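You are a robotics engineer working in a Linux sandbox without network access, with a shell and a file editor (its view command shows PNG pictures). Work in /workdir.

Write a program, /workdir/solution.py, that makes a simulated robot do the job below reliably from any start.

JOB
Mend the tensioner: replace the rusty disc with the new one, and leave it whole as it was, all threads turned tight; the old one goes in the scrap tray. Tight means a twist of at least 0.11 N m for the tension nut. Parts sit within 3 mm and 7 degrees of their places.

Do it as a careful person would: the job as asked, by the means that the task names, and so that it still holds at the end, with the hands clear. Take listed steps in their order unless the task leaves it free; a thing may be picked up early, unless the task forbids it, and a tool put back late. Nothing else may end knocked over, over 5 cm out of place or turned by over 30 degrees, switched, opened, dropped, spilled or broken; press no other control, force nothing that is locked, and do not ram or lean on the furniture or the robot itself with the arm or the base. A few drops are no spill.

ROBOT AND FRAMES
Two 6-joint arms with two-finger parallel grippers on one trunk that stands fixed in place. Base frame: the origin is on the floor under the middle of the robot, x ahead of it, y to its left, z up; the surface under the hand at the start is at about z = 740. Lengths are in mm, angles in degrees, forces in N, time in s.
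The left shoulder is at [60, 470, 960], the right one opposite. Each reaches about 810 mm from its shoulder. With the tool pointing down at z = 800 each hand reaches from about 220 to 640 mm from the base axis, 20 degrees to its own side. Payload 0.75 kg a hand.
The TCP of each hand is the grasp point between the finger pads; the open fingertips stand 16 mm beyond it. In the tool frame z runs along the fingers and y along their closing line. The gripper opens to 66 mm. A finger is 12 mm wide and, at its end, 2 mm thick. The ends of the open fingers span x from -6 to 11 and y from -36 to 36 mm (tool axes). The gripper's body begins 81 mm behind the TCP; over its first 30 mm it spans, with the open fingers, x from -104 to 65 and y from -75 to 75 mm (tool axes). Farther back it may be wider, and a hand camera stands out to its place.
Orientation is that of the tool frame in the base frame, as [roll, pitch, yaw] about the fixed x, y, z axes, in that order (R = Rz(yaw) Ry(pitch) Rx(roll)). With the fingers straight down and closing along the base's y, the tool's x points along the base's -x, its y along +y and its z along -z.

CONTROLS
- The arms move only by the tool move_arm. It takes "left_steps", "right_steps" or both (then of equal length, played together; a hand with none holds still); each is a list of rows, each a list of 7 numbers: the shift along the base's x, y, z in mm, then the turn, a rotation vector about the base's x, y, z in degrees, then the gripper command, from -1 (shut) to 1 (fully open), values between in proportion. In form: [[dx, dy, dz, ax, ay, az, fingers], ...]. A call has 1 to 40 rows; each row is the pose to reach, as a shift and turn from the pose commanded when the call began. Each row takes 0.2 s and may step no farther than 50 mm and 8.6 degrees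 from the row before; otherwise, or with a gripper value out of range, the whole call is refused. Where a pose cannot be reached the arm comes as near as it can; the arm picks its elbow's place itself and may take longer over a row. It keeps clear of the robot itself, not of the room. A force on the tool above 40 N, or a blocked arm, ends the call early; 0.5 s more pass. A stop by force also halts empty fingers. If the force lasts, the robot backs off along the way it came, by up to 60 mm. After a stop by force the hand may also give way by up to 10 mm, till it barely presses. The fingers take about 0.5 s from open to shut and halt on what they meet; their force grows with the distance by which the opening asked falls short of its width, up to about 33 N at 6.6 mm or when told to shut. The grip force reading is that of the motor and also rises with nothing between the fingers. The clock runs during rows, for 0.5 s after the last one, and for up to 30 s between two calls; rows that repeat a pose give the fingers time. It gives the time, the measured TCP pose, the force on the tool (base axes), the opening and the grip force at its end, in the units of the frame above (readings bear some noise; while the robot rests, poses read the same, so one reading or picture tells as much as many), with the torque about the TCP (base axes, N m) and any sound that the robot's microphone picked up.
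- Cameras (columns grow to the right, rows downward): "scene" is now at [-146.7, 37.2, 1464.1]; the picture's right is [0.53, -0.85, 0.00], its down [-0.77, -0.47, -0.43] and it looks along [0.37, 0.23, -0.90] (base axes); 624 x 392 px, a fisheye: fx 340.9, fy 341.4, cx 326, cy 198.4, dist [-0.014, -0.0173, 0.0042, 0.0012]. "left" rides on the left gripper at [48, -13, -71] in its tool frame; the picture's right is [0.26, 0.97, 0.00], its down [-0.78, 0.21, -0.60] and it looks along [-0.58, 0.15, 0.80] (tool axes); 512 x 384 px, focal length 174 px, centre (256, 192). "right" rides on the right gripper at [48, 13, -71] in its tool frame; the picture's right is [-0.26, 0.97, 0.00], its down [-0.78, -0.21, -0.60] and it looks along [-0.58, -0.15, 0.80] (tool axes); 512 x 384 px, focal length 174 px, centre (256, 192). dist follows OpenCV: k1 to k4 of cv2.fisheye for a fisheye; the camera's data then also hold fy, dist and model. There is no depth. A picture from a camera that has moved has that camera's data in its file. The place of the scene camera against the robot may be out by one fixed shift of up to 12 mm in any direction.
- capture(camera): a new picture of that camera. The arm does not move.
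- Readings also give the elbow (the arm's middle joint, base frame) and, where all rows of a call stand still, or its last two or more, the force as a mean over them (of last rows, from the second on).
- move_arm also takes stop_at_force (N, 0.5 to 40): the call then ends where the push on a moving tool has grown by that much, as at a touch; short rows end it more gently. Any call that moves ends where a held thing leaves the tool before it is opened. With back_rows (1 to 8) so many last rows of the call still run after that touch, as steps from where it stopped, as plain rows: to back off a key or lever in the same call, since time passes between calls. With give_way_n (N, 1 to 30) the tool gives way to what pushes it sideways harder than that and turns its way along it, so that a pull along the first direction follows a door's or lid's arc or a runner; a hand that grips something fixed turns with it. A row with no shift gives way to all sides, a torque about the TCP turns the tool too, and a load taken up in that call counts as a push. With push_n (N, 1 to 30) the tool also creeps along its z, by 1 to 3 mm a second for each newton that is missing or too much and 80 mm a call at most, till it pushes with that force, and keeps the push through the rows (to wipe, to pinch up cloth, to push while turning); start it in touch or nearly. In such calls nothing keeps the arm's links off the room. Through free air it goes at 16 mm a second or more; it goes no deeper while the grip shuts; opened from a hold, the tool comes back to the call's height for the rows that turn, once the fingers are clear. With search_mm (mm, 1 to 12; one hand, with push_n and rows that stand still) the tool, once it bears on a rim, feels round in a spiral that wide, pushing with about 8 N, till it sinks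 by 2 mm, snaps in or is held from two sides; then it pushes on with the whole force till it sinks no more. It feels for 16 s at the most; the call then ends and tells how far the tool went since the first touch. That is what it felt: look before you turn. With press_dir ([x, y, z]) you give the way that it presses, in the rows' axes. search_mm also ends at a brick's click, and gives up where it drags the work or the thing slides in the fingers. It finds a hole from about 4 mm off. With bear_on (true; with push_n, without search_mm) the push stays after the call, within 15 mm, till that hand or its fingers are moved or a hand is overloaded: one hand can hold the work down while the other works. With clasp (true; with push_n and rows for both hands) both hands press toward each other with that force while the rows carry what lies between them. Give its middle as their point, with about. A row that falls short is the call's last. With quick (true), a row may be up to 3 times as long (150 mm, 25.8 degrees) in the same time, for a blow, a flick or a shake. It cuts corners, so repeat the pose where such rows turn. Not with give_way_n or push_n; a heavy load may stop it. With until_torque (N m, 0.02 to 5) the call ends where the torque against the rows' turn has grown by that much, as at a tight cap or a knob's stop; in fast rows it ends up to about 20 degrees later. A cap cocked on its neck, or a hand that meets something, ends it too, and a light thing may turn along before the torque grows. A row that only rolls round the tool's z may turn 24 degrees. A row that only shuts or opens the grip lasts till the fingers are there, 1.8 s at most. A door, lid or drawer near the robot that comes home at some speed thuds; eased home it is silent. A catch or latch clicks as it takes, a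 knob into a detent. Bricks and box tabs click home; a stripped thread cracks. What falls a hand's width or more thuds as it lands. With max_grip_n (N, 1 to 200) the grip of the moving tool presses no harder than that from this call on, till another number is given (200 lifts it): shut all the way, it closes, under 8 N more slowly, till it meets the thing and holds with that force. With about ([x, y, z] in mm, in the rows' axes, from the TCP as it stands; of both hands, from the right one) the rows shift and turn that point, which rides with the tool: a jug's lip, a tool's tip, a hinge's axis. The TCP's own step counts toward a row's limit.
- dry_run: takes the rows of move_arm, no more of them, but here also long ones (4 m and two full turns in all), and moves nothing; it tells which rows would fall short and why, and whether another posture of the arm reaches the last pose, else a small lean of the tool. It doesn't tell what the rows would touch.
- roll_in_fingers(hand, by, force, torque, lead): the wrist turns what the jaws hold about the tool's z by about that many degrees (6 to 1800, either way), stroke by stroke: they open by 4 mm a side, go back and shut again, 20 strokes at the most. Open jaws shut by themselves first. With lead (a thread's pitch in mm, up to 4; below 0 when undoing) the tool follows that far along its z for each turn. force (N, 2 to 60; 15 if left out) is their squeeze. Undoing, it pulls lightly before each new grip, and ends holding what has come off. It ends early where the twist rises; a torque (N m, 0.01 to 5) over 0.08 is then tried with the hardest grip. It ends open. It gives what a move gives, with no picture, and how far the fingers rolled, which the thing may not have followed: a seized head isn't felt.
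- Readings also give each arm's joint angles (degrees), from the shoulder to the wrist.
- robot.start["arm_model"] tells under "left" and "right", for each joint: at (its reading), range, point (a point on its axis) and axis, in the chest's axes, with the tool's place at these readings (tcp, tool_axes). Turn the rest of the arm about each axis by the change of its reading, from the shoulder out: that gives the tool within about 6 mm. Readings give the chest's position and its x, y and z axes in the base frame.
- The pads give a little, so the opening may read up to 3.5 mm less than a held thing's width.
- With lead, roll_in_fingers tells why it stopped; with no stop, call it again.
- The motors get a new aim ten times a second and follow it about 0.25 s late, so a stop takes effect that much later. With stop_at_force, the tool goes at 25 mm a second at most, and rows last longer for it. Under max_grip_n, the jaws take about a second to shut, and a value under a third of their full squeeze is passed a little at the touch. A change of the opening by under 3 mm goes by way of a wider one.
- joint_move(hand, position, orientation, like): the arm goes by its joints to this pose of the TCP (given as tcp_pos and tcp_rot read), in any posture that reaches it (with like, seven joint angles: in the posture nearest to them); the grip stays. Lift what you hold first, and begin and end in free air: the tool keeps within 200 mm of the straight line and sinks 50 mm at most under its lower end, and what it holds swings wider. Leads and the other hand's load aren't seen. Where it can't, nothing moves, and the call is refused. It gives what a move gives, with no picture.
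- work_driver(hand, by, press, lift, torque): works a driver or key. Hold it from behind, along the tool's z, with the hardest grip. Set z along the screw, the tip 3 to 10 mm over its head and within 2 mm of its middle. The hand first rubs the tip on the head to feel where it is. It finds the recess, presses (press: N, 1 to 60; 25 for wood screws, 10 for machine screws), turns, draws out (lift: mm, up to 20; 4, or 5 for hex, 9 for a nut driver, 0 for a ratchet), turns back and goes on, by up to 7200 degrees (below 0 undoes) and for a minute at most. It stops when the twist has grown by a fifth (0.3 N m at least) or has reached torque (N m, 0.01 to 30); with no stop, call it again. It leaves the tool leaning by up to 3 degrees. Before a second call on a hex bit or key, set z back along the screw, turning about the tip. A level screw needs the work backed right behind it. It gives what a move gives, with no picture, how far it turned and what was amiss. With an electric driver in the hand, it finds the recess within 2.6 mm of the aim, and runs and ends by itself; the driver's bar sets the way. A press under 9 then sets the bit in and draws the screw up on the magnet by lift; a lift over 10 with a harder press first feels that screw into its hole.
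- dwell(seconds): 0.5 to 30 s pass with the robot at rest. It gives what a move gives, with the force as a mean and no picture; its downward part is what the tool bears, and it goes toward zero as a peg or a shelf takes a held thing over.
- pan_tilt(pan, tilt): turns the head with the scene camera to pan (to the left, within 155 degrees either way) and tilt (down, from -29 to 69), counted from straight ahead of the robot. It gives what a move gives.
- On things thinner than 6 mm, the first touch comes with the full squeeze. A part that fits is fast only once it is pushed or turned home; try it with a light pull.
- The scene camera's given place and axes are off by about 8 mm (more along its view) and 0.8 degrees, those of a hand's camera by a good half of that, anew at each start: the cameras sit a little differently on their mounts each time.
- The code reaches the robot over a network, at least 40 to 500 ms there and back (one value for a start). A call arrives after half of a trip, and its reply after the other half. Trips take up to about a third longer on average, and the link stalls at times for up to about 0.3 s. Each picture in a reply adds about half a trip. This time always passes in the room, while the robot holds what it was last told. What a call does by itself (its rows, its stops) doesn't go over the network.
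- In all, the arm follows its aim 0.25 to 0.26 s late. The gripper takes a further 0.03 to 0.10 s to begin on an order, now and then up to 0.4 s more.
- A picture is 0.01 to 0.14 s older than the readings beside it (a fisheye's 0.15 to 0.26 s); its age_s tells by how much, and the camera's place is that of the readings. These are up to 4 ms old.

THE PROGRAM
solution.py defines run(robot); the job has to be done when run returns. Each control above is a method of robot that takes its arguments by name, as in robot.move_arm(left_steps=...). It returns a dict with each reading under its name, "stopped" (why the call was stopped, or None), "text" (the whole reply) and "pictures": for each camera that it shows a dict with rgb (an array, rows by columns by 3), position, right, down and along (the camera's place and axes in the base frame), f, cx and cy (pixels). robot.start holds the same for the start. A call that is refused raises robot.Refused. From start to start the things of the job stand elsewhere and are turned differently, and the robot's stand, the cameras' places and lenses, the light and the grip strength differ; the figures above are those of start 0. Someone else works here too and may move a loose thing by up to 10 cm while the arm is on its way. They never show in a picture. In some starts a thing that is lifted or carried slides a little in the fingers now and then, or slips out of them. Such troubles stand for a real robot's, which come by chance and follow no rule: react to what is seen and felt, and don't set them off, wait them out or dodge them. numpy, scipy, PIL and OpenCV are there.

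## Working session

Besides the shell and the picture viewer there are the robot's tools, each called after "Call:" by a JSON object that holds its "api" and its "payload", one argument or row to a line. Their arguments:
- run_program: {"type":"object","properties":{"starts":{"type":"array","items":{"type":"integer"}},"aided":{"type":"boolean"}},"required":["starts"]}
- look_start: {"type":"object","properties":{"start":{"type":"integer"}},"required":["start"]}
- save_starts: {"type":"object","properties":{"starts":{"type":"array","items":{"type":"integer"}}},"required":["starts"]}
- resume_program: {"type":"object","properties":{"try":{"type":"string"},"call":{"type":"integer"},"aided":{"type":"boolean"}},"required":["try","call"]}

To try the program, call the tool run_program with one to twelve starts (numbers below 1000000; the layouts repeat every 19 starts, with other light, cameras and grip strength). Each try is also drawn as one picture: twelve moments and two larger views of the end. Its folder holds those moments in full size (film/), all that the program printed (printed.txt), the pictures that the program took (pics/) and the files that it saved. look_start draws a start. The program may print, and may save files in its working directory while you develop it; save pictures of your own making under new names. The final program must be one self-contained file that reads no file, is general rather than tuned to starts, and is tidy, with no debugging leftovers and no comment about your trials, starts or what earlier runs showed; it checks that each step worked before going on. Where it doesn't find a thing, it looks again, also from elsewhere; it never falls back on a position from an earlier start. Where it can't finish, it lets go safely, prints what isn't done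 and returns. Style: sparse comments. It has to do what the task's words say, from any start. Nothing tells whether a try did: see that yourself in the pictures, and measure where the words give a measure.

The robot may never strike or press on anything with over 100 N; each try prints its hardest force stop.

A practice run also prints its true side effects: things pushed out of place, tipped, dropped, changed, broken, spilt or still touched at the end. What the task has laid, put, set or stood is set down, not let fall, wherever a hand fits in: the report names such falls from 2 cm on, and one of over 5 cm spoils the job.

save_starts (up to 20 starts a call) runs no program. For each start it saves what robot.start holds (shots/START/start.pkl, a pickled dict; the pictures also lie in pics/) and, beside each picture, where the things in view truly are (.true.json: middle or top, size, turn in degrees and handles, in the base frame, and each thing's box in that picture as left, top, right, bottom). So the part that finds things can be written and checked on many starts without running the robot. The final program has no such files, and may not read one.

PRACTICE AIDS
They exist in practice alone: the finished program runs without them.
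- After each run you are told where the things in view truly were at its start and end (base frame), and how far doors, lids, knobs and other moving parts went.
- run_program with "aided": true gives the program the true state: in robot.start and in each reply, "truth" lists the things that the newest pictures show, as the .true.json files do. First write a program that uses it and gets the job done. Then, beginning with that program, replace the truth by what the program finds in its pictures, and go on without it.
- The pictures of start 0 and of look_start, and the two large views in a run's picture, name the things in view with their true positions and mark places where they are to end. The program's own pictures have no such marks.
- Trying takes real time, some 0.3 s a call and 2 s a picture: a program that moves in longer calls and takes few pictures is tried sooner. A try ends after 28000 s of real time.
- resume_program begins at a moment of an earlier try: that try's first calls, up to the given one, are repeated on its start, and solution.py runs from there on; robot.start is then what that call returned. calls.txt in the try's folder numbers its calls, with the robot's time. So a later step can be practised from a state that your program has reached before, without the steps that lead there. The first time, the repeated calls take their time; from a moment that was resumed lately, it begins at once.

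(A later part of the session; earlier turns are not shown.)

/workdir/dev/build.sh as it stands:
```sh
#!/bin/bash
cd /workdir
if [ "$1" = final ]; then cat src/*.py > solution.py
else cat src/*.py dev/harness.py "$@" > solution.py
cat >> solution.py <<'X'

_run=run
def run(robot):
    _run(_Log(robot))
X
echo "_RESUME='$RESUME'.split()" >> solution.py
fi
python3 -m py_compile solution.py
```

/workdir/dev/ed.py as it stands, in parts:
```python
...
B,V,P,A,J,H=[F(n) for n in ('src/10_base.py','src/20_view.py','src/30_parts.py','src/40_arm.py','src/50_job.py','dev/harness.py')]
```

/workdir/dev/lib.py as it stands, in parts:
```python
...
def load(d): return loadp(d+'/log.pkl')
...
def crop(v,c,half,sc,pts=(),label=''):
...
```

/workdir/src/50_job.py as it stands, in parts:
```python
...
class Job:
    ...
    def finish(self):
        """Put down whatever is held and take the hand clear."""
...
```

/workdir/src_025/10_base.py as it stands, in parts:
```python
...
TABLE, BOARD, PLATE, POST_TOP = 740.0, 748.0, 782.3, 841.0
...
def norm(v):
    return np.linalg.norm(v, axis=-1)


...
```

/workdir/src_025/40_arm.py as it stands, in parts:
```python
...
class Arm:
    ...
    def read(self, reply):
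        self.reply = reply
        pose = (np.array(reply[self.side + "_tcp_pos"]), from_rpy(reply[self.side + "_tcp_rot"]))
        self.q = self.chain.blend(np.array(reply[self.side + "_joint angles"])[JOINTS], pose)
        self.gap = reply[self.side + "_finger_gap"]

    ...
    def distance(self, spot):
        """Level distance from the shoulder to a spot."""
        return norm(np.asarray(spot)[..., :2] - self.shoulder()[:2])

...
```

Call:
{"api": "run_program", "payload": {
  "starts": [200,201,202,203,204,205,206,207,208,209,210,211]
}}

```text
start 200: the program ran to its end; ended at 583 s after 317 calls; force stops 0; side effects: none; picture: runs/029_start200/film.png
truly, at the start (base frame, mm): disc middle [260.0, 109.0, 753.0], turned 82.0 degrees; spring cup middle [340.0, -10.0, 814.0], turned -90.0 degrees; tension spring middle [340.0, -10.0, 826.0], turned -90.0 degrees; tension nut middle [340.0, -10.0, 843.0], turned -90.0 degrees; rusty disc middle [340.0, -10.0, 803.0], turned -90.0 degrees; scrap top [340.0, -145.0, 752.0], turned -90.0 degrees; embroidery hoop middle [504.0, 189.0, 744.0], turned -20.0 degrees; scrap tray middle [340.0, -145.0, 759.0], turned -90.0 degrees; tensioner block middle [340.0, -10.0, 795.0], turned -90.0 degrees; service board middle [310.0, -10.0, 744.0], turned -90.0 degrees; lint roller middle [460.0, 410.0, 766.0], turned -85.0 degrees; sponge middle [550.0, 360.0, 756.0]; tensioner leaflet middle [630.0, -85.0, 873.0], turned -90.0 degrees; embroidery hoop middle [673.0, 202.0, 744.0], turned 40.0 degrees
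truly, at the end (base frame, mm): disc middle [338.0, -17.0, 803.0], turned 66.0 degrees; spring cup middle [338.0, -17.0, 814.0], turned -83.0 degrees; tension spring middle [338.0, -16.0, 826.0], turned -64.0 degrees; tension nut middle [338.0, -16.0, 843.0], turned -142.0 degrees; rusty disc middle [338.0, -144.0, 757.0], turned -97.0 degrees; scrap top [338.0, -144.0, 752.0], turned -90.0 degrees; lint roller middle [460.0, 410.0, 766.0], turned -85.0 degrees; sponge middle [550.0, 360.0, 756.0]; scrap tray middle [338.0, -144.0, 759.0], turned -90.0 degrees; embroidery hoop middle [504.0, 189.0, 744.0], turned -20.0 degrees; linen square middle [593.0, -523.0, 753.0], its own corners [[459.0, -390.0, 753.0], [467.0, -647.0, 759.0], [710.0, -648.0, 753.0], [704.0, -392.0, 759.0]], 100% lying open; wool pressing mat middle [590.0, -520.0, 746.0], turned -90.0 degrees; folded fabric middle [670.0, 440.0, 748.0], turned -87.0 degrees
The tensioner is mended, its nut tight at 0.20 N m, the rusty disc in the tray.

start 201: the program ran to its end; ended at 659 s after 340 calls; force stops 0; side effects: none; picture: runs/029_start201/film.png
truly, at the start (base frame, mm): disc middle [410.0, 77.0, 753.0], turned 30.0 degrees; spring cup middle [490.0, 90.0, 814.0], turned -90.0 degrees; tension spring middle [490.0, 90.0, 826.0], turned -90.0 degrees; tension nut middle [490.0, 90.0, 843.0], turned -90.0 degrees; rusty disc middle [490.0, 90.0, 803.0], turned -90.0 degrees; scrap top [494.0, 274.0, 752.0], turned -173.0 degrees; scrap tray middle [494.0, 274.0, 759.0], turned -173.0 degrees; tensioner block middle [490.0, 90.0, 795.0], turned -90.0 degrees; service board middle [460.0, 90.0, 744.0], turned -90.0 degrees; lint roller middle [610.0, 510.0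, 766.0], turned -85.0 degrees; embroidery hoop middle [654.0, 289.0, 744.0], turned -20.0 degrees; sponge middle [700.0, 460.0, 756.0]
truly, at the end (base frame, mm): disc middle [488.0, 93.0, 803.0], turned 36.0 degrees; spring cup middle [488.0, 93.0, 814.0], turned -89.0 degrees; tension nut middle [487.0, 93.0, 843.0], turned -166.0 degrees; rusty disc middle [495.0, 273.0, 757.0], turned -72.0 degrees; scrap top [495.0, 274.0, 752.0], turned -173.0 degrees; scrap tray middle [495.0, 274.0, 759.0], turned -173.0 degrees; lint roller middle [610.0, 510.0, 766.0], turned -85.0 degrees; tensioner block middle [487.0, 93.0, 795.0], turned -88.0 degrees; service board middle [461.0, 90.0, 744.0], turned -90.0 degrees; embroidery hoop middle [654.0, 289.0, 744.0], turned -20.0 degrees
The tensioner is mended, its nut tight at 0.19 N m, the rusty disc in the tray.

start 202: the program ran to its end; ended at 602 s after 336 calls; force stops 0; side effects: none; picture: runs/029_start202/film.png
truly, at the start (base frame, mm): disc middle [304.0, 107.0, 753.0], turned 150.0 degrees; spring cup middle [390.0, -10.0, 814.0], turned -90.0 degrees; tension spring middle [390.0, -10.0, 826.0], turned -90.0 degrees; tension nut middle [390.0, -10.0, 843.0], turned -90.0 degrees; rusty disc middle [390.0, -10.0, 803.0], turned -90.0 degrees; scrap top [390.0, -145.0, 752.0], turned -90.0 degrees; tensioner block middle [390.0, -10.0, 795.0], turned -90.0 degrees; service board middle [360.0, -10.0, 744.0], turned -90.0 degrees; embroidery hoop middle [554.0, 189.0, 744.0], turned -20.0 degrees; lint roller middle [510.0, 410.0, 766.0], turned -85.0 degrees; scrap tray middle [390.0, -145.0, 759.0], turned -90.0 degrees; sponge middle [600.0, 360.0, 756.0]; tensioner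 leaflet middle [680.0, -85.0, 873.0], turned -90.0 degrees; embroidery hoop middle [723.0, 203.0, 744.0], turned 40.0 degrees
truly, at the end (base frame, mm): disc middle [388.0, -13.0, 803.0], turned 136.0 degrees; spring cup middle [387.0, -13.0, 814.0], turned -91.0 degrees; tension spring middle [387.0, -13.0, 826.0], turned -91.0 degrees; tension nut middle [387.0, -13.0, 843.0], turned -136.0 degrees; rusty disc middle [390.0, -145.0, 757.0], turned -69.0 degrees; scrap top [390.0, -145.0, 752.0], turned -90.0 degrees; lint roller middle [510.0, 410.0, 766.0], turned -85.0 degrees; scrap tray middle [390.0, -145.0, 759.0], turned -90.0 degrees; sponge middle [600.0, 360.0, 756.0]; embroidery hoop middle [554.0, 189.0, 744.0], turned -20.0 degrees; linen square middle [643.0, -523.0, 753.0], its own corners [[509.0, -390.0, 753.0], [517.0, -647.0, 759.0], [760.0, -648.0, 753.0], [754.0, -392.0, 759.0]], 100% lying open; wool pressing mat middle [640.0, -520.0, 746.0], turned -90.0 degrees
The tensioner is mended, its nut tight at 0.21 N m, the rusty disc in the tray.

start 203: the program ran to its end; ended at 645 s after 350 calls; force stops 0; side effects: none; picture: runs/029_start203/film.png
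truly, at the start (base frame, mm): disc middle [361.0, -54.0, 753.0], turned -164.0 degrees; spring cup middle [440.0, -60.0, 814.0], turned -90.0 degrees; tension spring middle [440.0, -60.0, 826.0], turned -90.0 degrees; tension nut middle [440.0, -60.0, 843.0], turned -90.0 degrees; rusty disc middle [440.0, -60.0, 803.0], turned -90.0 degrees; scrap top [463.0, 100.0, 752.0], turned 127.0 degrees; scrap tray middle [463.0, 100.0, 759.0], turned 127.0 degrees; tensioner block middle [440.0, -60.0, 795.0], turned -90.0 degrees; service board middle [410.0, -60.0, 744.0], turned -90.0 degrees; embroidery hoop middle [604.0, 139.0, 744.0], turned -20.0 degrees; tensioner leaflet middle [730.0, -135.0, 873.0], turned -90.0 degrees; lint roller middle [560.0, 360.0, 766.0], turned -85.0 degrees; sponge middle [650.0, 310.0, 756.0]; linen square middle [693.0, -573.0, 753.0], its own corners [[559.0, -440.0, 753.0], [567.0, -697.0, 759.0], [810.0, -698.0, 753.0], [804.0, -442.0, 759.0]], 100% lying open; wool pressing mat middle [690.0, -570.0, 746.0], turned -90.0 degrees
truly, at the end (base frame, mm): disc middle [427.0, -68.0, 803.0], turned -140.0 degrees; spring cup middle [426.0, -68.0, 814.0], turned -84.0 degrees; tension nut middle [426.0, -68.0, 843.0], turned -131.0 degrees; rusty disc middle [463.0, 98.0, 757.0], turned -130.0 degrees; scrap top [463.0, 99.0, 752.0], turned 127.0 degrees; lint roller middle [560.0, 360.0, 766.0], turned -85.0 degrees; scrap tray middle [463.0, 99.0, 759.0], turned 127.0 degrees; sponge middle [650.0, 310.0, 756.0]; tensioner block middle [426.0, -68.0, 795.0], turned -82.0 degrees; service board middle [410.0, -61.0, 744.0], turned -90.0 degrees
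The tensioner is mended, its nut tight at 0.19 N m, the rusty disc in the tray.

start 204: the program ran to its end; ended at 746 s after 392 calls; force stops 0; side effects: none; picture: runs/029_start204/film.png
truly, at the start (base frame, mm): disc middle [439.0, 95.0, 753.0], turned -29.0 degrees; spring cup middle [390.0, -10.0, 814.0], turned -90.0 degrees; tension nut middle [390.0, -10.0, 843.0], turned -90.0 degrees; rusty disc middle [390.0, -10.0, 803.0], turned -90.0 degrees; scrap top [390.0, -145.0, 752.0], turned -90.0 degrees; scrap tray middle [390.0, -145.0, 759.0], turned -90.0 degrees; tensioner block middle [390.0, -10.0, 795.0], turned -90.0 degrees; service board middle [360.0, -10.0, 744.0], turned -90.0 degrees
truly, at the end (base frame, mm): disc middle [386.0, -18.0, 803.0], turned -58.0 degrees; tension spring middle [385.0, -18.0, 826.0], turned -68.0 degrees; tension nut middle [385.0, -18.0, 843.0], turned -161.0 degrees; rusty disc middle [395.0, -147.0, 757.0], turned -97.0 degrees; scrap top [394.0, -149.0, 752.0], turned -90.0 degrees; lint roller middle [510.0, 410.0, 766.0], turned -85.0 degrees; scrap tray middle [394.0, -149.0, 759.0], turned -90.0 degrees; sponge middle [600.0, 360.0, 756.0]; embroidery hoop middle [554.0, 189.0, 744.0], turned -20.0 degrees; linen square middle [643.0, -523.0, 753.0], its own corners [[509.0, -390.0, 753.0], [517.0, -647.0, 759.0], [760.0, -648.0, 753.0], [754.0, -392.0, 759.0]], 100% lying open; wool pressing mat middle [640.0, -520.0, 746.0], turned -90.0 degrees
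The tensioner is mended, its nut tight at 0.20 N m, the rusty disc in the tray.

start 205: the program ran to its end; ended at 705 s after 390 calls; force stops 0; side effects: none; picture: runs/029_start205/film.png
truly, at the start (base frame, mm): disc middle [413.0, 147.0, 752.0], turned -38.0 degrees; spring cup middle [340.0, 40.0, 814.0], turned -90.0 degrees; tension nut middle [340.0, 40.0, 843.0], turned -90.0 degrees; rusty disc middle [340.0, 40.0, 803.0], turned -90.0 degrees; scrap top [340.0, -95.0, 752.0], turned -90.0 degrees; scrap tray middle [340.0, -95.0, 759.0], turned -90.0 degrees; tensioner block middle [340.0, 40.0, 795.0], turned -90.0 degrees; service board middle [310.0, 40.0, 744.0], turned -90.0 degrees; tensioner leaflet middle [630.0, -35.0, 873.0], turned -90.0 degrees; embroidery hoop middle [504.0, 239.0, 744.0], turned -20.0 degrees; lint roller middle [460.0, 460.0, 766.0], turned -85.0 degrees; sponge middle [550.0, 410.0, 756.0]
truly, at the end (base frame, mm): disc middle [342.0, 40.0, 803.0], turned -19.0 degrees; spring cup middle [342.0, 40.0, 814.0], turned -91.0 degrees; tension nut middle [341.0, 40.0, 843.0], turned -150.0 degrees; rusty disc middle [342.0, -99.0, 757.0], turned -97.0 degrees; scrap top [341.0, -96.0, 752.0], turned -90.0 degrees; lint roller middle [460.0, 460.0, 766.0], turned -85.0 degrees; sponge middle [550.0, 410.0, 756.0]; embroidery hoop middle [504.0, 239.0, 744.0], turned -20.0 degrees; linen square middle [593.0, -473.0, 753.0], its own corners [[459.0, -340.0, 753.0], [467.0, -597.0, 759.0], [710.0, -598.0, 753.0], [704.0, -342.0, 759.0]], 100% lying open; wool pressing mat middle [590.0, -470.0, 746.0], turned -90.0 degrees; scrap tray middle [341.0, -96.0, 759.0], turned -90.0 degrees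; folded fabric middle [670.0, 490.0, 748.0], turned -87.0 degrees; tensioner block middle [341.0, 40.0, 795.0], turned -90.0 degrees
The tensioner is mended, its nut tight at 0.27 N m, the rusty disc in the tray.

start 206: the program ran to its end; ended at 668 s after 332 calls; force stops 0; side effects: none; picture: runs/029_start206/film.png
truly, at the start (base frame, mm): disc middle [426.0, 169.0, 753.0], turned -64.0 degrees; spring cup middle [390.0, 40.0, 814.0], turned -90.0 degrees; tension spring middle [390.0, 40.0, 826.0], turned -90.0 degrees; tension nut middle [390.0, 40.0, 843.0], turned -90.0 degrees; rusty disc middle [390.0, 40.0, 803.0], turned -90.0 degrees; scrap top [390.0, -95.0, 752.0], turned -90.0 degrees; scrap tray middle [390.0, -95.0, 759.0], turned -90.0 degrees; tensioner block middle [390.0, 40.0, 795.0], turned -90.0 degrees; service board middle [360.0, 40.0, 744.0], turned -90.0 degrees; embroidery hoop middle [554.0, 239.0, 744.0], turned -20.0 degrees; lint roller middle [510.0, 460.0, 766.0], turned -85.0 degrees; tensioner leaflet middle [680.0, -35.0, 873.0], turned -90.0 degrees; sponge middle [600.0, 410.0, 756.0]; embroidery hoop middle [723.0, 252.0, 744.0], turned 40.0 degrees
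truly, at the end (base frame, mm): disc middle [392.0, 39.0, 803.0], turned -78.0 degrees; spring cup middle [392.0, 39.0, 814.0], turned -91.0 degrees; tension nut middle [391.0, 39.0, 843.0], turned -120.0 degrees; rusty disc middle [392.0, -99.0, 757.0], turned -86.0 degrees; scrap top [391.0, -95.0, 752.0], turned -90.0 degrees; lint roller middle [510.0, 460.0, 766.0], turned -85.0 degrees; sponge middle [600.0, 410.0, 756.0]; embroidery hoop middle [554.0, 239.0, 744.0], turned -20.0 degrees; scrap tray middle [391.0, -95.0, 759.0], turned -90.0 degrees; linen square middle [643.0, -473.0, 753.0], its own corners [[509.0, -340.0, 753.0], [517.0, -597.0, 759.0], [760.0, -598.0, 753.0], [754.0, -342.0, 759.0]], 100% lying open; wool pressing mat middle [640.0, -470.0, 746.0], turned -90.0 degrees; tensioner block middle [391.0, 39.0, 795.0], turned -91.0 degrees
The tensioner is mended, its nut tight at 0.22 N m, the rusty disc in the tray.

start 207: the program ran to its end; ended at 830 s after 425 calls; force stops 0; side effects: none; picture: runs/029_start207/film.png
truly, at the start (base frame, mm): disc middle [484.0, 123.0, 753.0], turned 60.0 degrees; spring cup middle [490.0, -60.0, 814.0], turned -90.0 degrees; tension spring middle [490.0, -60.0, 826.0], turned -90.0 degrees; tension nut middle [490.0, -60.0, 843.0], turned -90.0 degrees; rusty disc middle [490.0, -60.0, 803.0], turned -90.0 degrees; scrap top [490.0, -195.0, 752.0], turned -90.0 degrees; scrap tray middle [490.0, -195.0, 759.0], turned -90.0 degrees; tensioner block middle [490.0, -60.0, 795.0], turned -90.0 degrees; service board middle [460.0, -60.0, 744.0], turned -90.0 degrees; embroidery hoop middle [654.0, 138.0, 744.0], turned -20.0 degrees; lint roller middle [610.0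, 360.0, 766.0], turned -85.0 degrees; tensioner leaflet middle [780.0, -135.0, 873.0], turned -90.0 degrees
truly, at the end (base frame, mm): disc middle [469.0, -84.0, 803.0], turned 33.0 degrees; tension spring middle [469.0, -84.0, 826.0], turned -147.0 degrees; tension nut middle [469.0, -84.0, 843.0], turned 177.0 degrees; rusty disc middle [493.0, -193.0, 757.0], turned -78.0 degrees; scrap top [490.0, -195.0, 752.0], turned -90.0 degrees; scrap tray middle [490.0, -195.0, 759.0], turned -90.0 degrees; lint roller middle [610.0, 360.0, 766.0], turned -85.0 degrees; tensioner block middle [469.0, -84.0, 795.0], turned -91.0 degrees
The tensioner is mended, its nut tight at 0.20 N m, the rusty disc in the tray.

start 208: the program ran to its end; ended at 696 s after 331 calls; force stops 0; side effects: none; picture: runs/029_start208/film.png
truly, at the start (base frame, mm): disc middle [320.0, 272.0, 753.0], turned -90.0 degrees; spring cup middle [390.0, 90.0, 814.0], turned -90.0 degrees; tension spring middle [390.0, 90.0, 826.0], turned -90.0 degrees; tension nut middle [390.0, 90.0, 843.0], turned -90.0 degrees; rusty disc middle [390.0, 90.0, 803.0], turned -90.0 degrees; scrap top [390.0, -45.0, 752.0], turned -90.0 degrees; scrap tray middle [390.0, -45.0, 759.0], turned -90.0 degrees; tensioner block middle [390.0, 90.0, 795.0], turned -90.0 degrees; service board middle [360.0, 90.0, 744.0], turned -90.0 degrees; tensioner leaflet middle [680.0, 15.0, 873.0], turned -90.0 degrees
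truly, at the end (base frame, mm): disc middle [389.0, 93.0, 803.0], turned -104.0 degrees; spring cup middle [389.0, 93.0, 814.0], turned -92.0 degrees; tension nut middle [389.0, 93.0, 843.0], turned 168.0 degrees; rusty disc middle [390.0, -45.0, 757.0], turned -97.0 degrees; scrap top [390.0, -45.0, 752.0], turned -90.0 degrees; lint roller middle [510.0, 510.0, 766.0], turned -85.0 degrees; embroidery hoop middle [554.0, 289.0, 744.0], turned -20.0 degrees; sponge middle [600.0, 460.0, 756.0]; tensioner block middle [389.0, 93.0, 795.0], turned -93.0 degrees; linen square middle [643.0, -423.0, 753.0], its own corners [[509.0, -290.0, 753.0], [517.0, -547.0, 759.0], [760.0, -548.0, 753.0], [754.0, -292.0, 759.0]], 100% lying open; service board middle [360.0, 90.0, 744.0], turned -90.0 degrees; wool pressing mat middle [640.0, -420.0, 746.0], turned -90.0 degrees
The tensioner is mended, its nut tight at 0.20 N m, the rusty disc in the tray.

start 209: the program ran to its end; ended at 601 s after 327 calls; force stops 0; side effects: none; picture: runs/029_start209/film.png
truly, at the start (base frame, mm): disc middle [288.0, 174.0, 753.0], turned 158.0 degrees; spring cup middle [340.0, -10.0, 814.0], turned -90.0 degrees; tension spring middle [340.0, -10.0, 826.0], turned -90.0 degrees; tension nut middle [340.0, -10.0, 843.0], turned -90.0 degrees; rusty disc middle [340.0, -10.0, 803.0], turned -90.0 degrees; scrap top [340.0, -145.0, 752.0], turned -90.0 degrees; scrap tray middle [340.0, -145.0, 759.0], turned -90.0 degrees; tensioner block middle [340.0, -10.0, 795.0], turned -90.0 degrees; service board middle [310.0, -10.0, 744.0], turned -90.0 degrees; embroidery hoop middle [504.0, 189.0, 744.0], turned -20.0 degrees; tensioner leaflet middle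 [630.0, -85.0, 873.0], turned -90.0 degrees; lint roller middle [460.0, 410.0, 766.0], turned -85.0 degrees; sponge middle [550.0, 360.0, 756.0]; embroidery hoop middle [673.0, 202.0, 744.0], turned 40.0 degrees
truly, at the end (base frame, mm): disc middle [337.0, -17.0, 803.0], turned -139.0 degrees; spring cup middle [337.0, -16.0, 814.0], turned -91.0 degrees; tension nut middle [337.0, -16.0, 843.0], turned -132.0 degrees; rusty disc middle [339.0, -146.0, 757.0], turned -98.0 degrees; scrap top [339.0, -146.0, 752.0], turned -90.0 degrees; lint roller middle [460.0, 410.0, 766.0], turned -85.0 degrees; sponge middle [550.0, 360.0, 756.0]; scrap tray middle [339.0, -146.0, 759.0], turned -90.0 degrees; embroidery hoop middle [504.0, 189.0, 744.0], turned -20.0 degrees; linen square middle [593.0, -523.0, 753.0], its own corners [[459.0, -390.0, 753.0], [467.0, -647.0, 759.0], [710.0, -648.0, 753.0], [704.0, -392.0, 759.0]], 100% lying open; wool pressing mat middle [590.0, -520.0, 746.0], turned -90.0 degrees; folded fabric middle [670.0, 440.0, 748.0], turned -87.0 degrees
The tensioner is mended, its nut tight at 0.18 N m, the rusty disc in the tray.

start 210: the program ran to its end; ended at 543 s after 309 calls; force stops 0; side effects: none; picture: runs/029_start210/film.png
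truly, at the start (base frame, mm): disc middle [212.0, -50.0, 753.0], turned 152.0 degrees; spring cup middle [290.0, -110.0, 814.0], turned -90.0 degrees; tension nut middle [290.0, -110.0, 843.0], turned -90.0 degrees; rusty disc middle [290.0, -110.0, 803.0], turned -90.0 degrees; scrap top [290.0, -245.0, 752.0], turned -90.0 degrees; tensioner block middle [290.0, -110.0, 795.0], turned -90.0 degrees; service board middle [260.0, -110.0, 744.0], turned -90.0 degrees; embroidery hoop middle [454.0, 89.0, 744.0], turned -20.0 degrees; scrap tray middle [290.0, -245.0, 759.0], turned -90.0 degrees; tensioner leaflet middle [580.0, -185.0, 873.0], turned -90.0 degrees; lint roller middle [410.0, 310.0, 766.0], turned -85.0 degrees; sponge middle [500.0, 260.0, 756.0]; embroidery hoop middle [623.0, 102.0, 744.0], turned 40.0 degrees
truly, at the end (base frame, mm): disc middle [289.0, -113.0, 803.0], turned -175.0 degrees; spring cup middle [289.0, -113.0, 814.0], turned -94.0 degrees; tension nut middle [289.0, -113.0, 843.0], turned -137.0 degrees; rusty disc middle [290.0, -245.0, 757.0], turned -103.0 degrees; scrap top [290.0, -245.0, 752.0], turned -90.0 degrees; lint roller middle [410.0, 310.0, 766.0], turned -85.0 degrees; scrap tray middle [290.0, -245.0, 759.0], turned -90.0 degrees; sponge middle [500.0, 260.0, 756.0]; tensioner leaflet middle [580.0, -185.0, 873.0], turned -90.0 degrees; tensioner block middle [289.0, -113.0, 795.0], turned -94.0 degrees; folded fabric middle [620.0, 340.0, 748.0], turned -87.0 degrees; service board middle [260.0, -110.0, 744.0], turned -90.0 degrees; linen square middle [543.0, -623.0, 753.0], its own corners [[409.0, -490.0, 753.0], [417.0, -747.0, 759.0], [660.0, -748.0, 753.0], [654.0, -492.0, 759.0]], 100% lying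 open; wool pressing mat middle [540.0, -620.0, 746.0], turned -90.0 degrees; embroidery hoop middle [454.0, 89.0, 744.0], turned -20.0 degrees
The tensioner is mended, its nut tight at 0.18 N m, the rusty disc in the tray.

start 211: the program ran to its end; ended at 818 s after 369 calls; force stops 0; side effects: none; picture: runs/029_start211/film.png
truly, at the start (base frame, mm): disc middle [419.0, 26.0, 750.0], turned -169.0 degrees; spring cup middle [340.0, -60.0, 814.0], turned -90.0 degrees; tension spring middle [340.0, -60.0, 826.0], turned -90.0 degrees; tension nut middle [340.0, -60.0, 843.0], turned -90.0 degrees; rusty disc middle [340.0, -60.0, 803.0], turned -90.0 degrees; scrap top [340.0, -195.0, 752.0], turned -90.0 degrees; tensioner block middle [340.0, -60.0, 795.0], turned -90.0 degrees; scrap tray middle [340.0, -195.0, 759.0], turned -90.0 degrees; service board middle [310.0, -60.0, 744.0], turned -90.0 degrees; tensioner leaflet middle [630.0, -135.0, 873.0], turned -90.0 degrees; embroidery hoop middle [504.0, 139.0, 744.0], turned -20.0 degrees; lint roller middle [460.0, 360.0, 766.0], turned -85.0 degrees
truly, at the end (base frame, mm): disc middle [339.0, -60.0, 803.0], turned 99.0 degrees; spring cup middle [339.0, -60.0, 814.0], turned -90.0 degrees; tension spring middle [339.0, -60.0, 826.0], turned -67.0 degrees; tension nut middle [339.0, -61.0, 843.0], turned -131.0 degrees; rusty disc middle [339.0, -195.0, 757.0], turned -101.0 degrees; scrap top [340.0, -195.0, 752.0], turned -90.0 degrees; lint roller middle [460.0, 360.0, 766.0], turned -85.0 degrees; scrap tray middle [340.0, -195.0, 759.0], turned -90.0 degrees; sponge middle [550.0, 310.0, 756.0]; linen square middle [593.0, -573.0, 753.0], its own corners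 [[459.0, -440.0, 753.0], [467.0, -697.0, 759.0], [710.0, -698.0, 753.0], [704.0, -442.0, 759.0]], 100% lying open; wool pressing mat middle [590.0, -570.0, 746.0], turned -90.0 degrees; embroidery hoop middle [504.0, 139.0, 744.0], turned -20.0 degrees; tensioner block middle [339.0, -61.0, 795.0], turned -90.0 degrees; folded fabric middle [670.0, 390.0, 748.0], turned -87.0 degrees; service board middle [310.0, -60.0, 744.0], turned -90.0 degrees; tensioner leaflet middle [630.0, -135.0, 873.0], turned -90.0 degrees
The tensioner is mended, its nut tight at 0.21 N m, the rusty disc in the tray.
```

View /workdir/runs/029_start207/film.png

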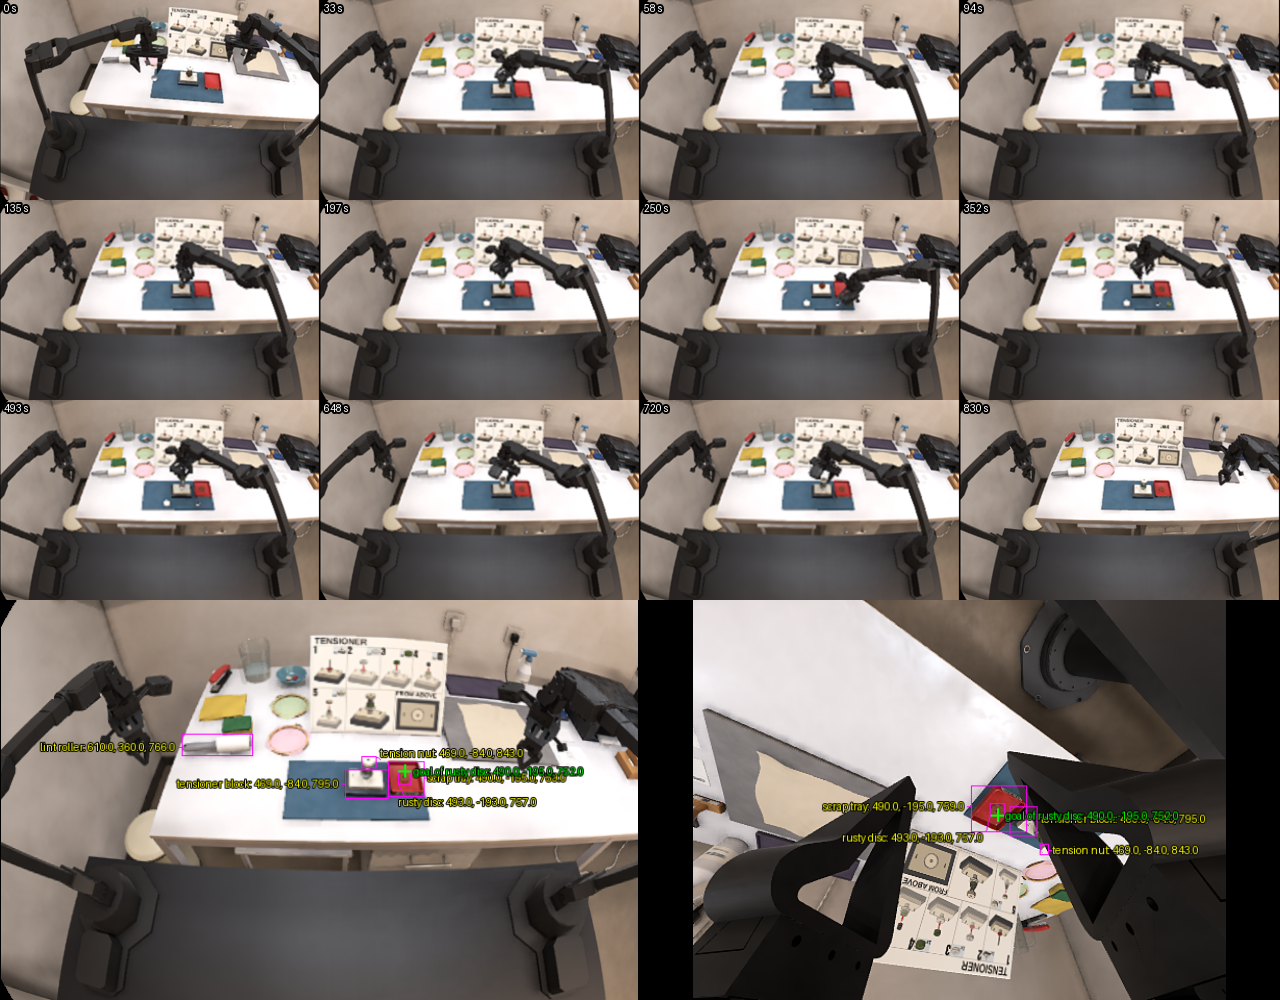

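```bash
cd /workdir && cp solution.py solution_029.py && cp -r src src_029; ls runs/029_start207 runs/029_start207/film; ls runs/029_start207/pics | tail -4
```

```text
runs/029_start207:
calls.txt
film
film.png
pics
printed.txt
solution.py

runs/029_start207/film:
00_0s.png
01_33s.png
02_58s.png
03_94s.png
04_135s.png
05_197s.png
06_250s.png
07_352s.png
08_493s.png
09_648s.png
10_720s.png
11_830s.png
453_right.json
453_right.png
474_right.json
474_right.png
```

```bash
cd /workdir && python3 - <<'E'
import json,glob
f=glob.glob(f'/workdir/shots/0/**/*scene*.true.json',recursive=True)[0]
d=json.load(open(f))
for t in d:
    if 'scrap' in t['name'] or 'disc' in t['name']: print(t)
E
cat dev/moved.py | head -40; cat dev/ed.py; sed -n '499p;1235p' solution.py; ls runs/029_start207/pics | head -80 | tr '\n' ' '
```

```text
exec(open('/workdir/dev/lib.py').read())
names=('disc','rusty disc','spring cup','tension spring','tension nut','scrap tray','tensioner block')
for d in sorted(sum((glob.glob('/workdir/runs/'+a+'*') for a in sys.argv[1:]),[])):
    L=load(d); T={}; cnt=0
    for i,(n,k,o) in enumerate(L):
        for t in o.get('truth') or []:
            if t['name'] not in names: continue
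            c=np.array(t['centre'])
            if t['name'] in T and 'left_tcp_pos' in o:
                c0,i0=T[t['name']]
                dist=min(norm(c-o[s+'_tcp_pos']) for s in ('left','right'))
                if norm(c-c0)>12 and dist>45 and cnt<3: cnt+=1; print(d[14:],i0,i,t['name'],c0,c,'dist %.0f'%dist)
            T[t['name']]=(c,i)
class F:
    def __init__(s,n): s.p='/workdir/'+n; s.s=open(s.p).read()
    def r(s,a,b):
        assert a in s.s,a; s.s=s.s.replace(a,b); open(s.p,'w').write(s.s); return s
    def cut(s,a,z,b):
        i=s.s.index(a); j=s.s.index(z,i+1) if z else len(s.s); s.s=s.s[:i]+b+s.s[j:]; open(s.p,'w').write(s.s); return s
B,V,P,A,J,H=[F(n) for n in ('src/10_base.py','src/20_view.py','src/30_parts.py','src/40_arm.py','src/50_job.py','dev/harness.py')]
        overhangs = ((BOARD - TABLE) / np.sin(tilts) - part.radius + 1) * np.cos(tilts) + part.height / 2 * np.sin(tilts)
        cost = sum(np.maximum(0, arm.distance(spots) - 580) for arm in (self.arm, self.wanted)) + 0.1 * norm(spots[:, :2])
000_left.json 000_left.png 000_right.json 000_right.png 000_scene.json 000_scene.png 006_scene.json 006_scene.png 008_right.json 008_right.png 011_right.json 011_right.png 015_right.json 015_right.png 029_right.json 029_right.png 036_right.json 036_right.png 046_right.json 046_right.png 054_right.json 054_right.png 061_right.json 061_right.png 068_right.json 068_right.png 075_right.json 075_right.png 081_right.json 081_right.png 086_right.json 086_right.png 094_right.json 094_right.png 097_right.json 097_right.png 100_right.json 100_right.png 108_right.json 108_right.png 112_right.json 112_right.png 119_right.json 119_right.png 121_right.json 121_right.png 128_right.json 128_right.png 132_right.json 132_right.png 142_right.json 142_right.png 144_right.json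 144_right.png 150_right.json 150_right.png 153_right.json 153_right.png 168_right.json 168_right.png 170_right.json 170_right.png 178_right.json 178_right.png 183_left.json 183_left.png 186_left.json 186_left.png 188_left.json 188_left.png 191_left.json 191_left.png 195_left.json 195_left.png 203_right.json 203_right.png 205_right.json 205_right.png 207_right.json 207_right.png Traceback (most recent call last):
  File "<stdin>", line 5, in <module>
TypeError: string indices must be integers, not 'str'
```

```bash
cd /workdir && python3 - <<'E'
import json,glob
f=glob.glob(f'/workdir/shots/0/**/*scene*.true.json',recursive=True)[0]
d=json.load(open(f))
print({k:(v if k!='things' else '') for k,v in d.items()})
for t in d['things']:
    if 'scrap' in t['name'] or 'disc' in t['name']: print(t)
from PIL import Image
# last hand picture of every run in 029
W=Image.new('RGB',(4*320,3*300))
for i,s in enumerate(range(200,212)):
    fs=sorted(glob.glob(f'/workdir/runs/029_start{s}/film/11_*.png'))
    im=Image.open(fs[-1]); 
    if i==0: print(im.size)
    import numpy as np
    a=np.array(im.convert('RGB')).astype(float)
    b=(a[...,2]-a[...,0])/(a[...,2]+a[...,0]+10)>0.17
    b&=(a[...,1]>1.15*a[...,0])&(a[...,2]>60)
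    import cv2
    n,l,st,c=cv2.connectedComponentsWithStats(b.astype('uint8'))
    k=1+st[1:,4].argmax(); x,y,w,h,_=st[k]
    cx,cy=x+w/2,y+h/2
    r=max(w,h)*0.62
    W.paste(im.crop((cx-r,cy-r*300/320,cx+r,cy+r*300/320)).resize((320,300),Image.LANCZOS),(i%4*320,i//4*300))
W.save('/tmp/ends.png')
E
```

```text
{'time_s': 0.0, 'things': ''}
{'name': 'disc', 'centre': [288.0, 174.0, 753.0], 'size': [34.0, 34.0, 10.0], 'yaw': 158.0, 'tilt': 0, 'foot_top_z': [748.0, 758.0], 'box': [365, 152, 380, 165]}
{'name': 'rusty disc', 'centre': [340.0, -10.0, 803.0], 'size': [34.0, 34.0, 10.0], 'yaw': -90.0, 'tilt': 0, 'foot_top_z': [798.0, 808.0], 'box': [446, 162, 460, 177]}
{'name': 'scrap', 'top': [340.0, -145.0, 752.0], 'size': [84.0, 104.0], 'yaw': -90.0}
{'name': 'scrap tray', 'centre': [340.0, -145.0, 759.0], 'size': [90.0, 110.0, 22.0], 'yaw': -90.0, 'tilt': 0, 'foot_top_z': [748.0, 770.0], 'box': [470, 178, 514, 233]}
(640, 400)
```

View /tmp/ends.png

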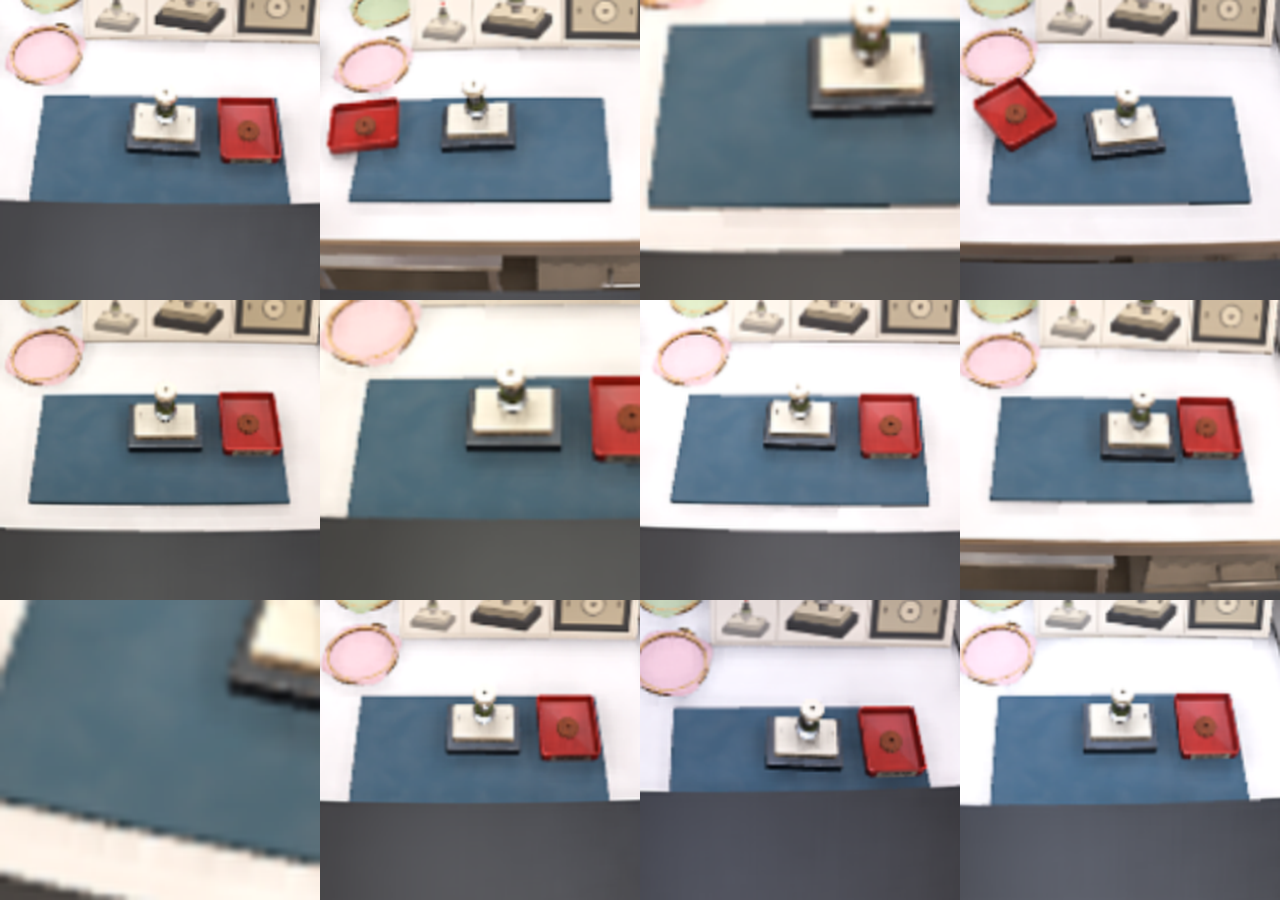

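```bash
cd /workdir && python3 - <<'E'
exec(open('dev/ed.py').read())
P.r("""        overhangs = ((BOARD - TABLE) / np.sin(tilts) - part.radius + 1) * np.cos(tilts) + part.height / 2 * np.sin(tilts)
""","""        along = (BOARD - TABLE) / np.sin(tilts) - part.radius + 1
        overhangs = along * np.cos(tilts) + part.height / 2 * np.sin(tilts)
""")
J.r("""        cost = sum(np.maximum(0, arm.distance(spots) - 580) for arm in (self.arm, self.wanted)) + 0.1 * norm(spots[:, :2])
""","""        stretch = sum(np.maximum(0, arm.distance(spots) - 580) for arm in (self.arm, self.wanted))
        cost = stretch + 0.1 * norm(spots[:, :2])
""")
J.r("""for name, _ in steps)}.")
    job.finish()""","""for name, _ in steps)}.")
    finally:
        job.finish()""")
E
dev/build.sh
```

```text
(no output)
```

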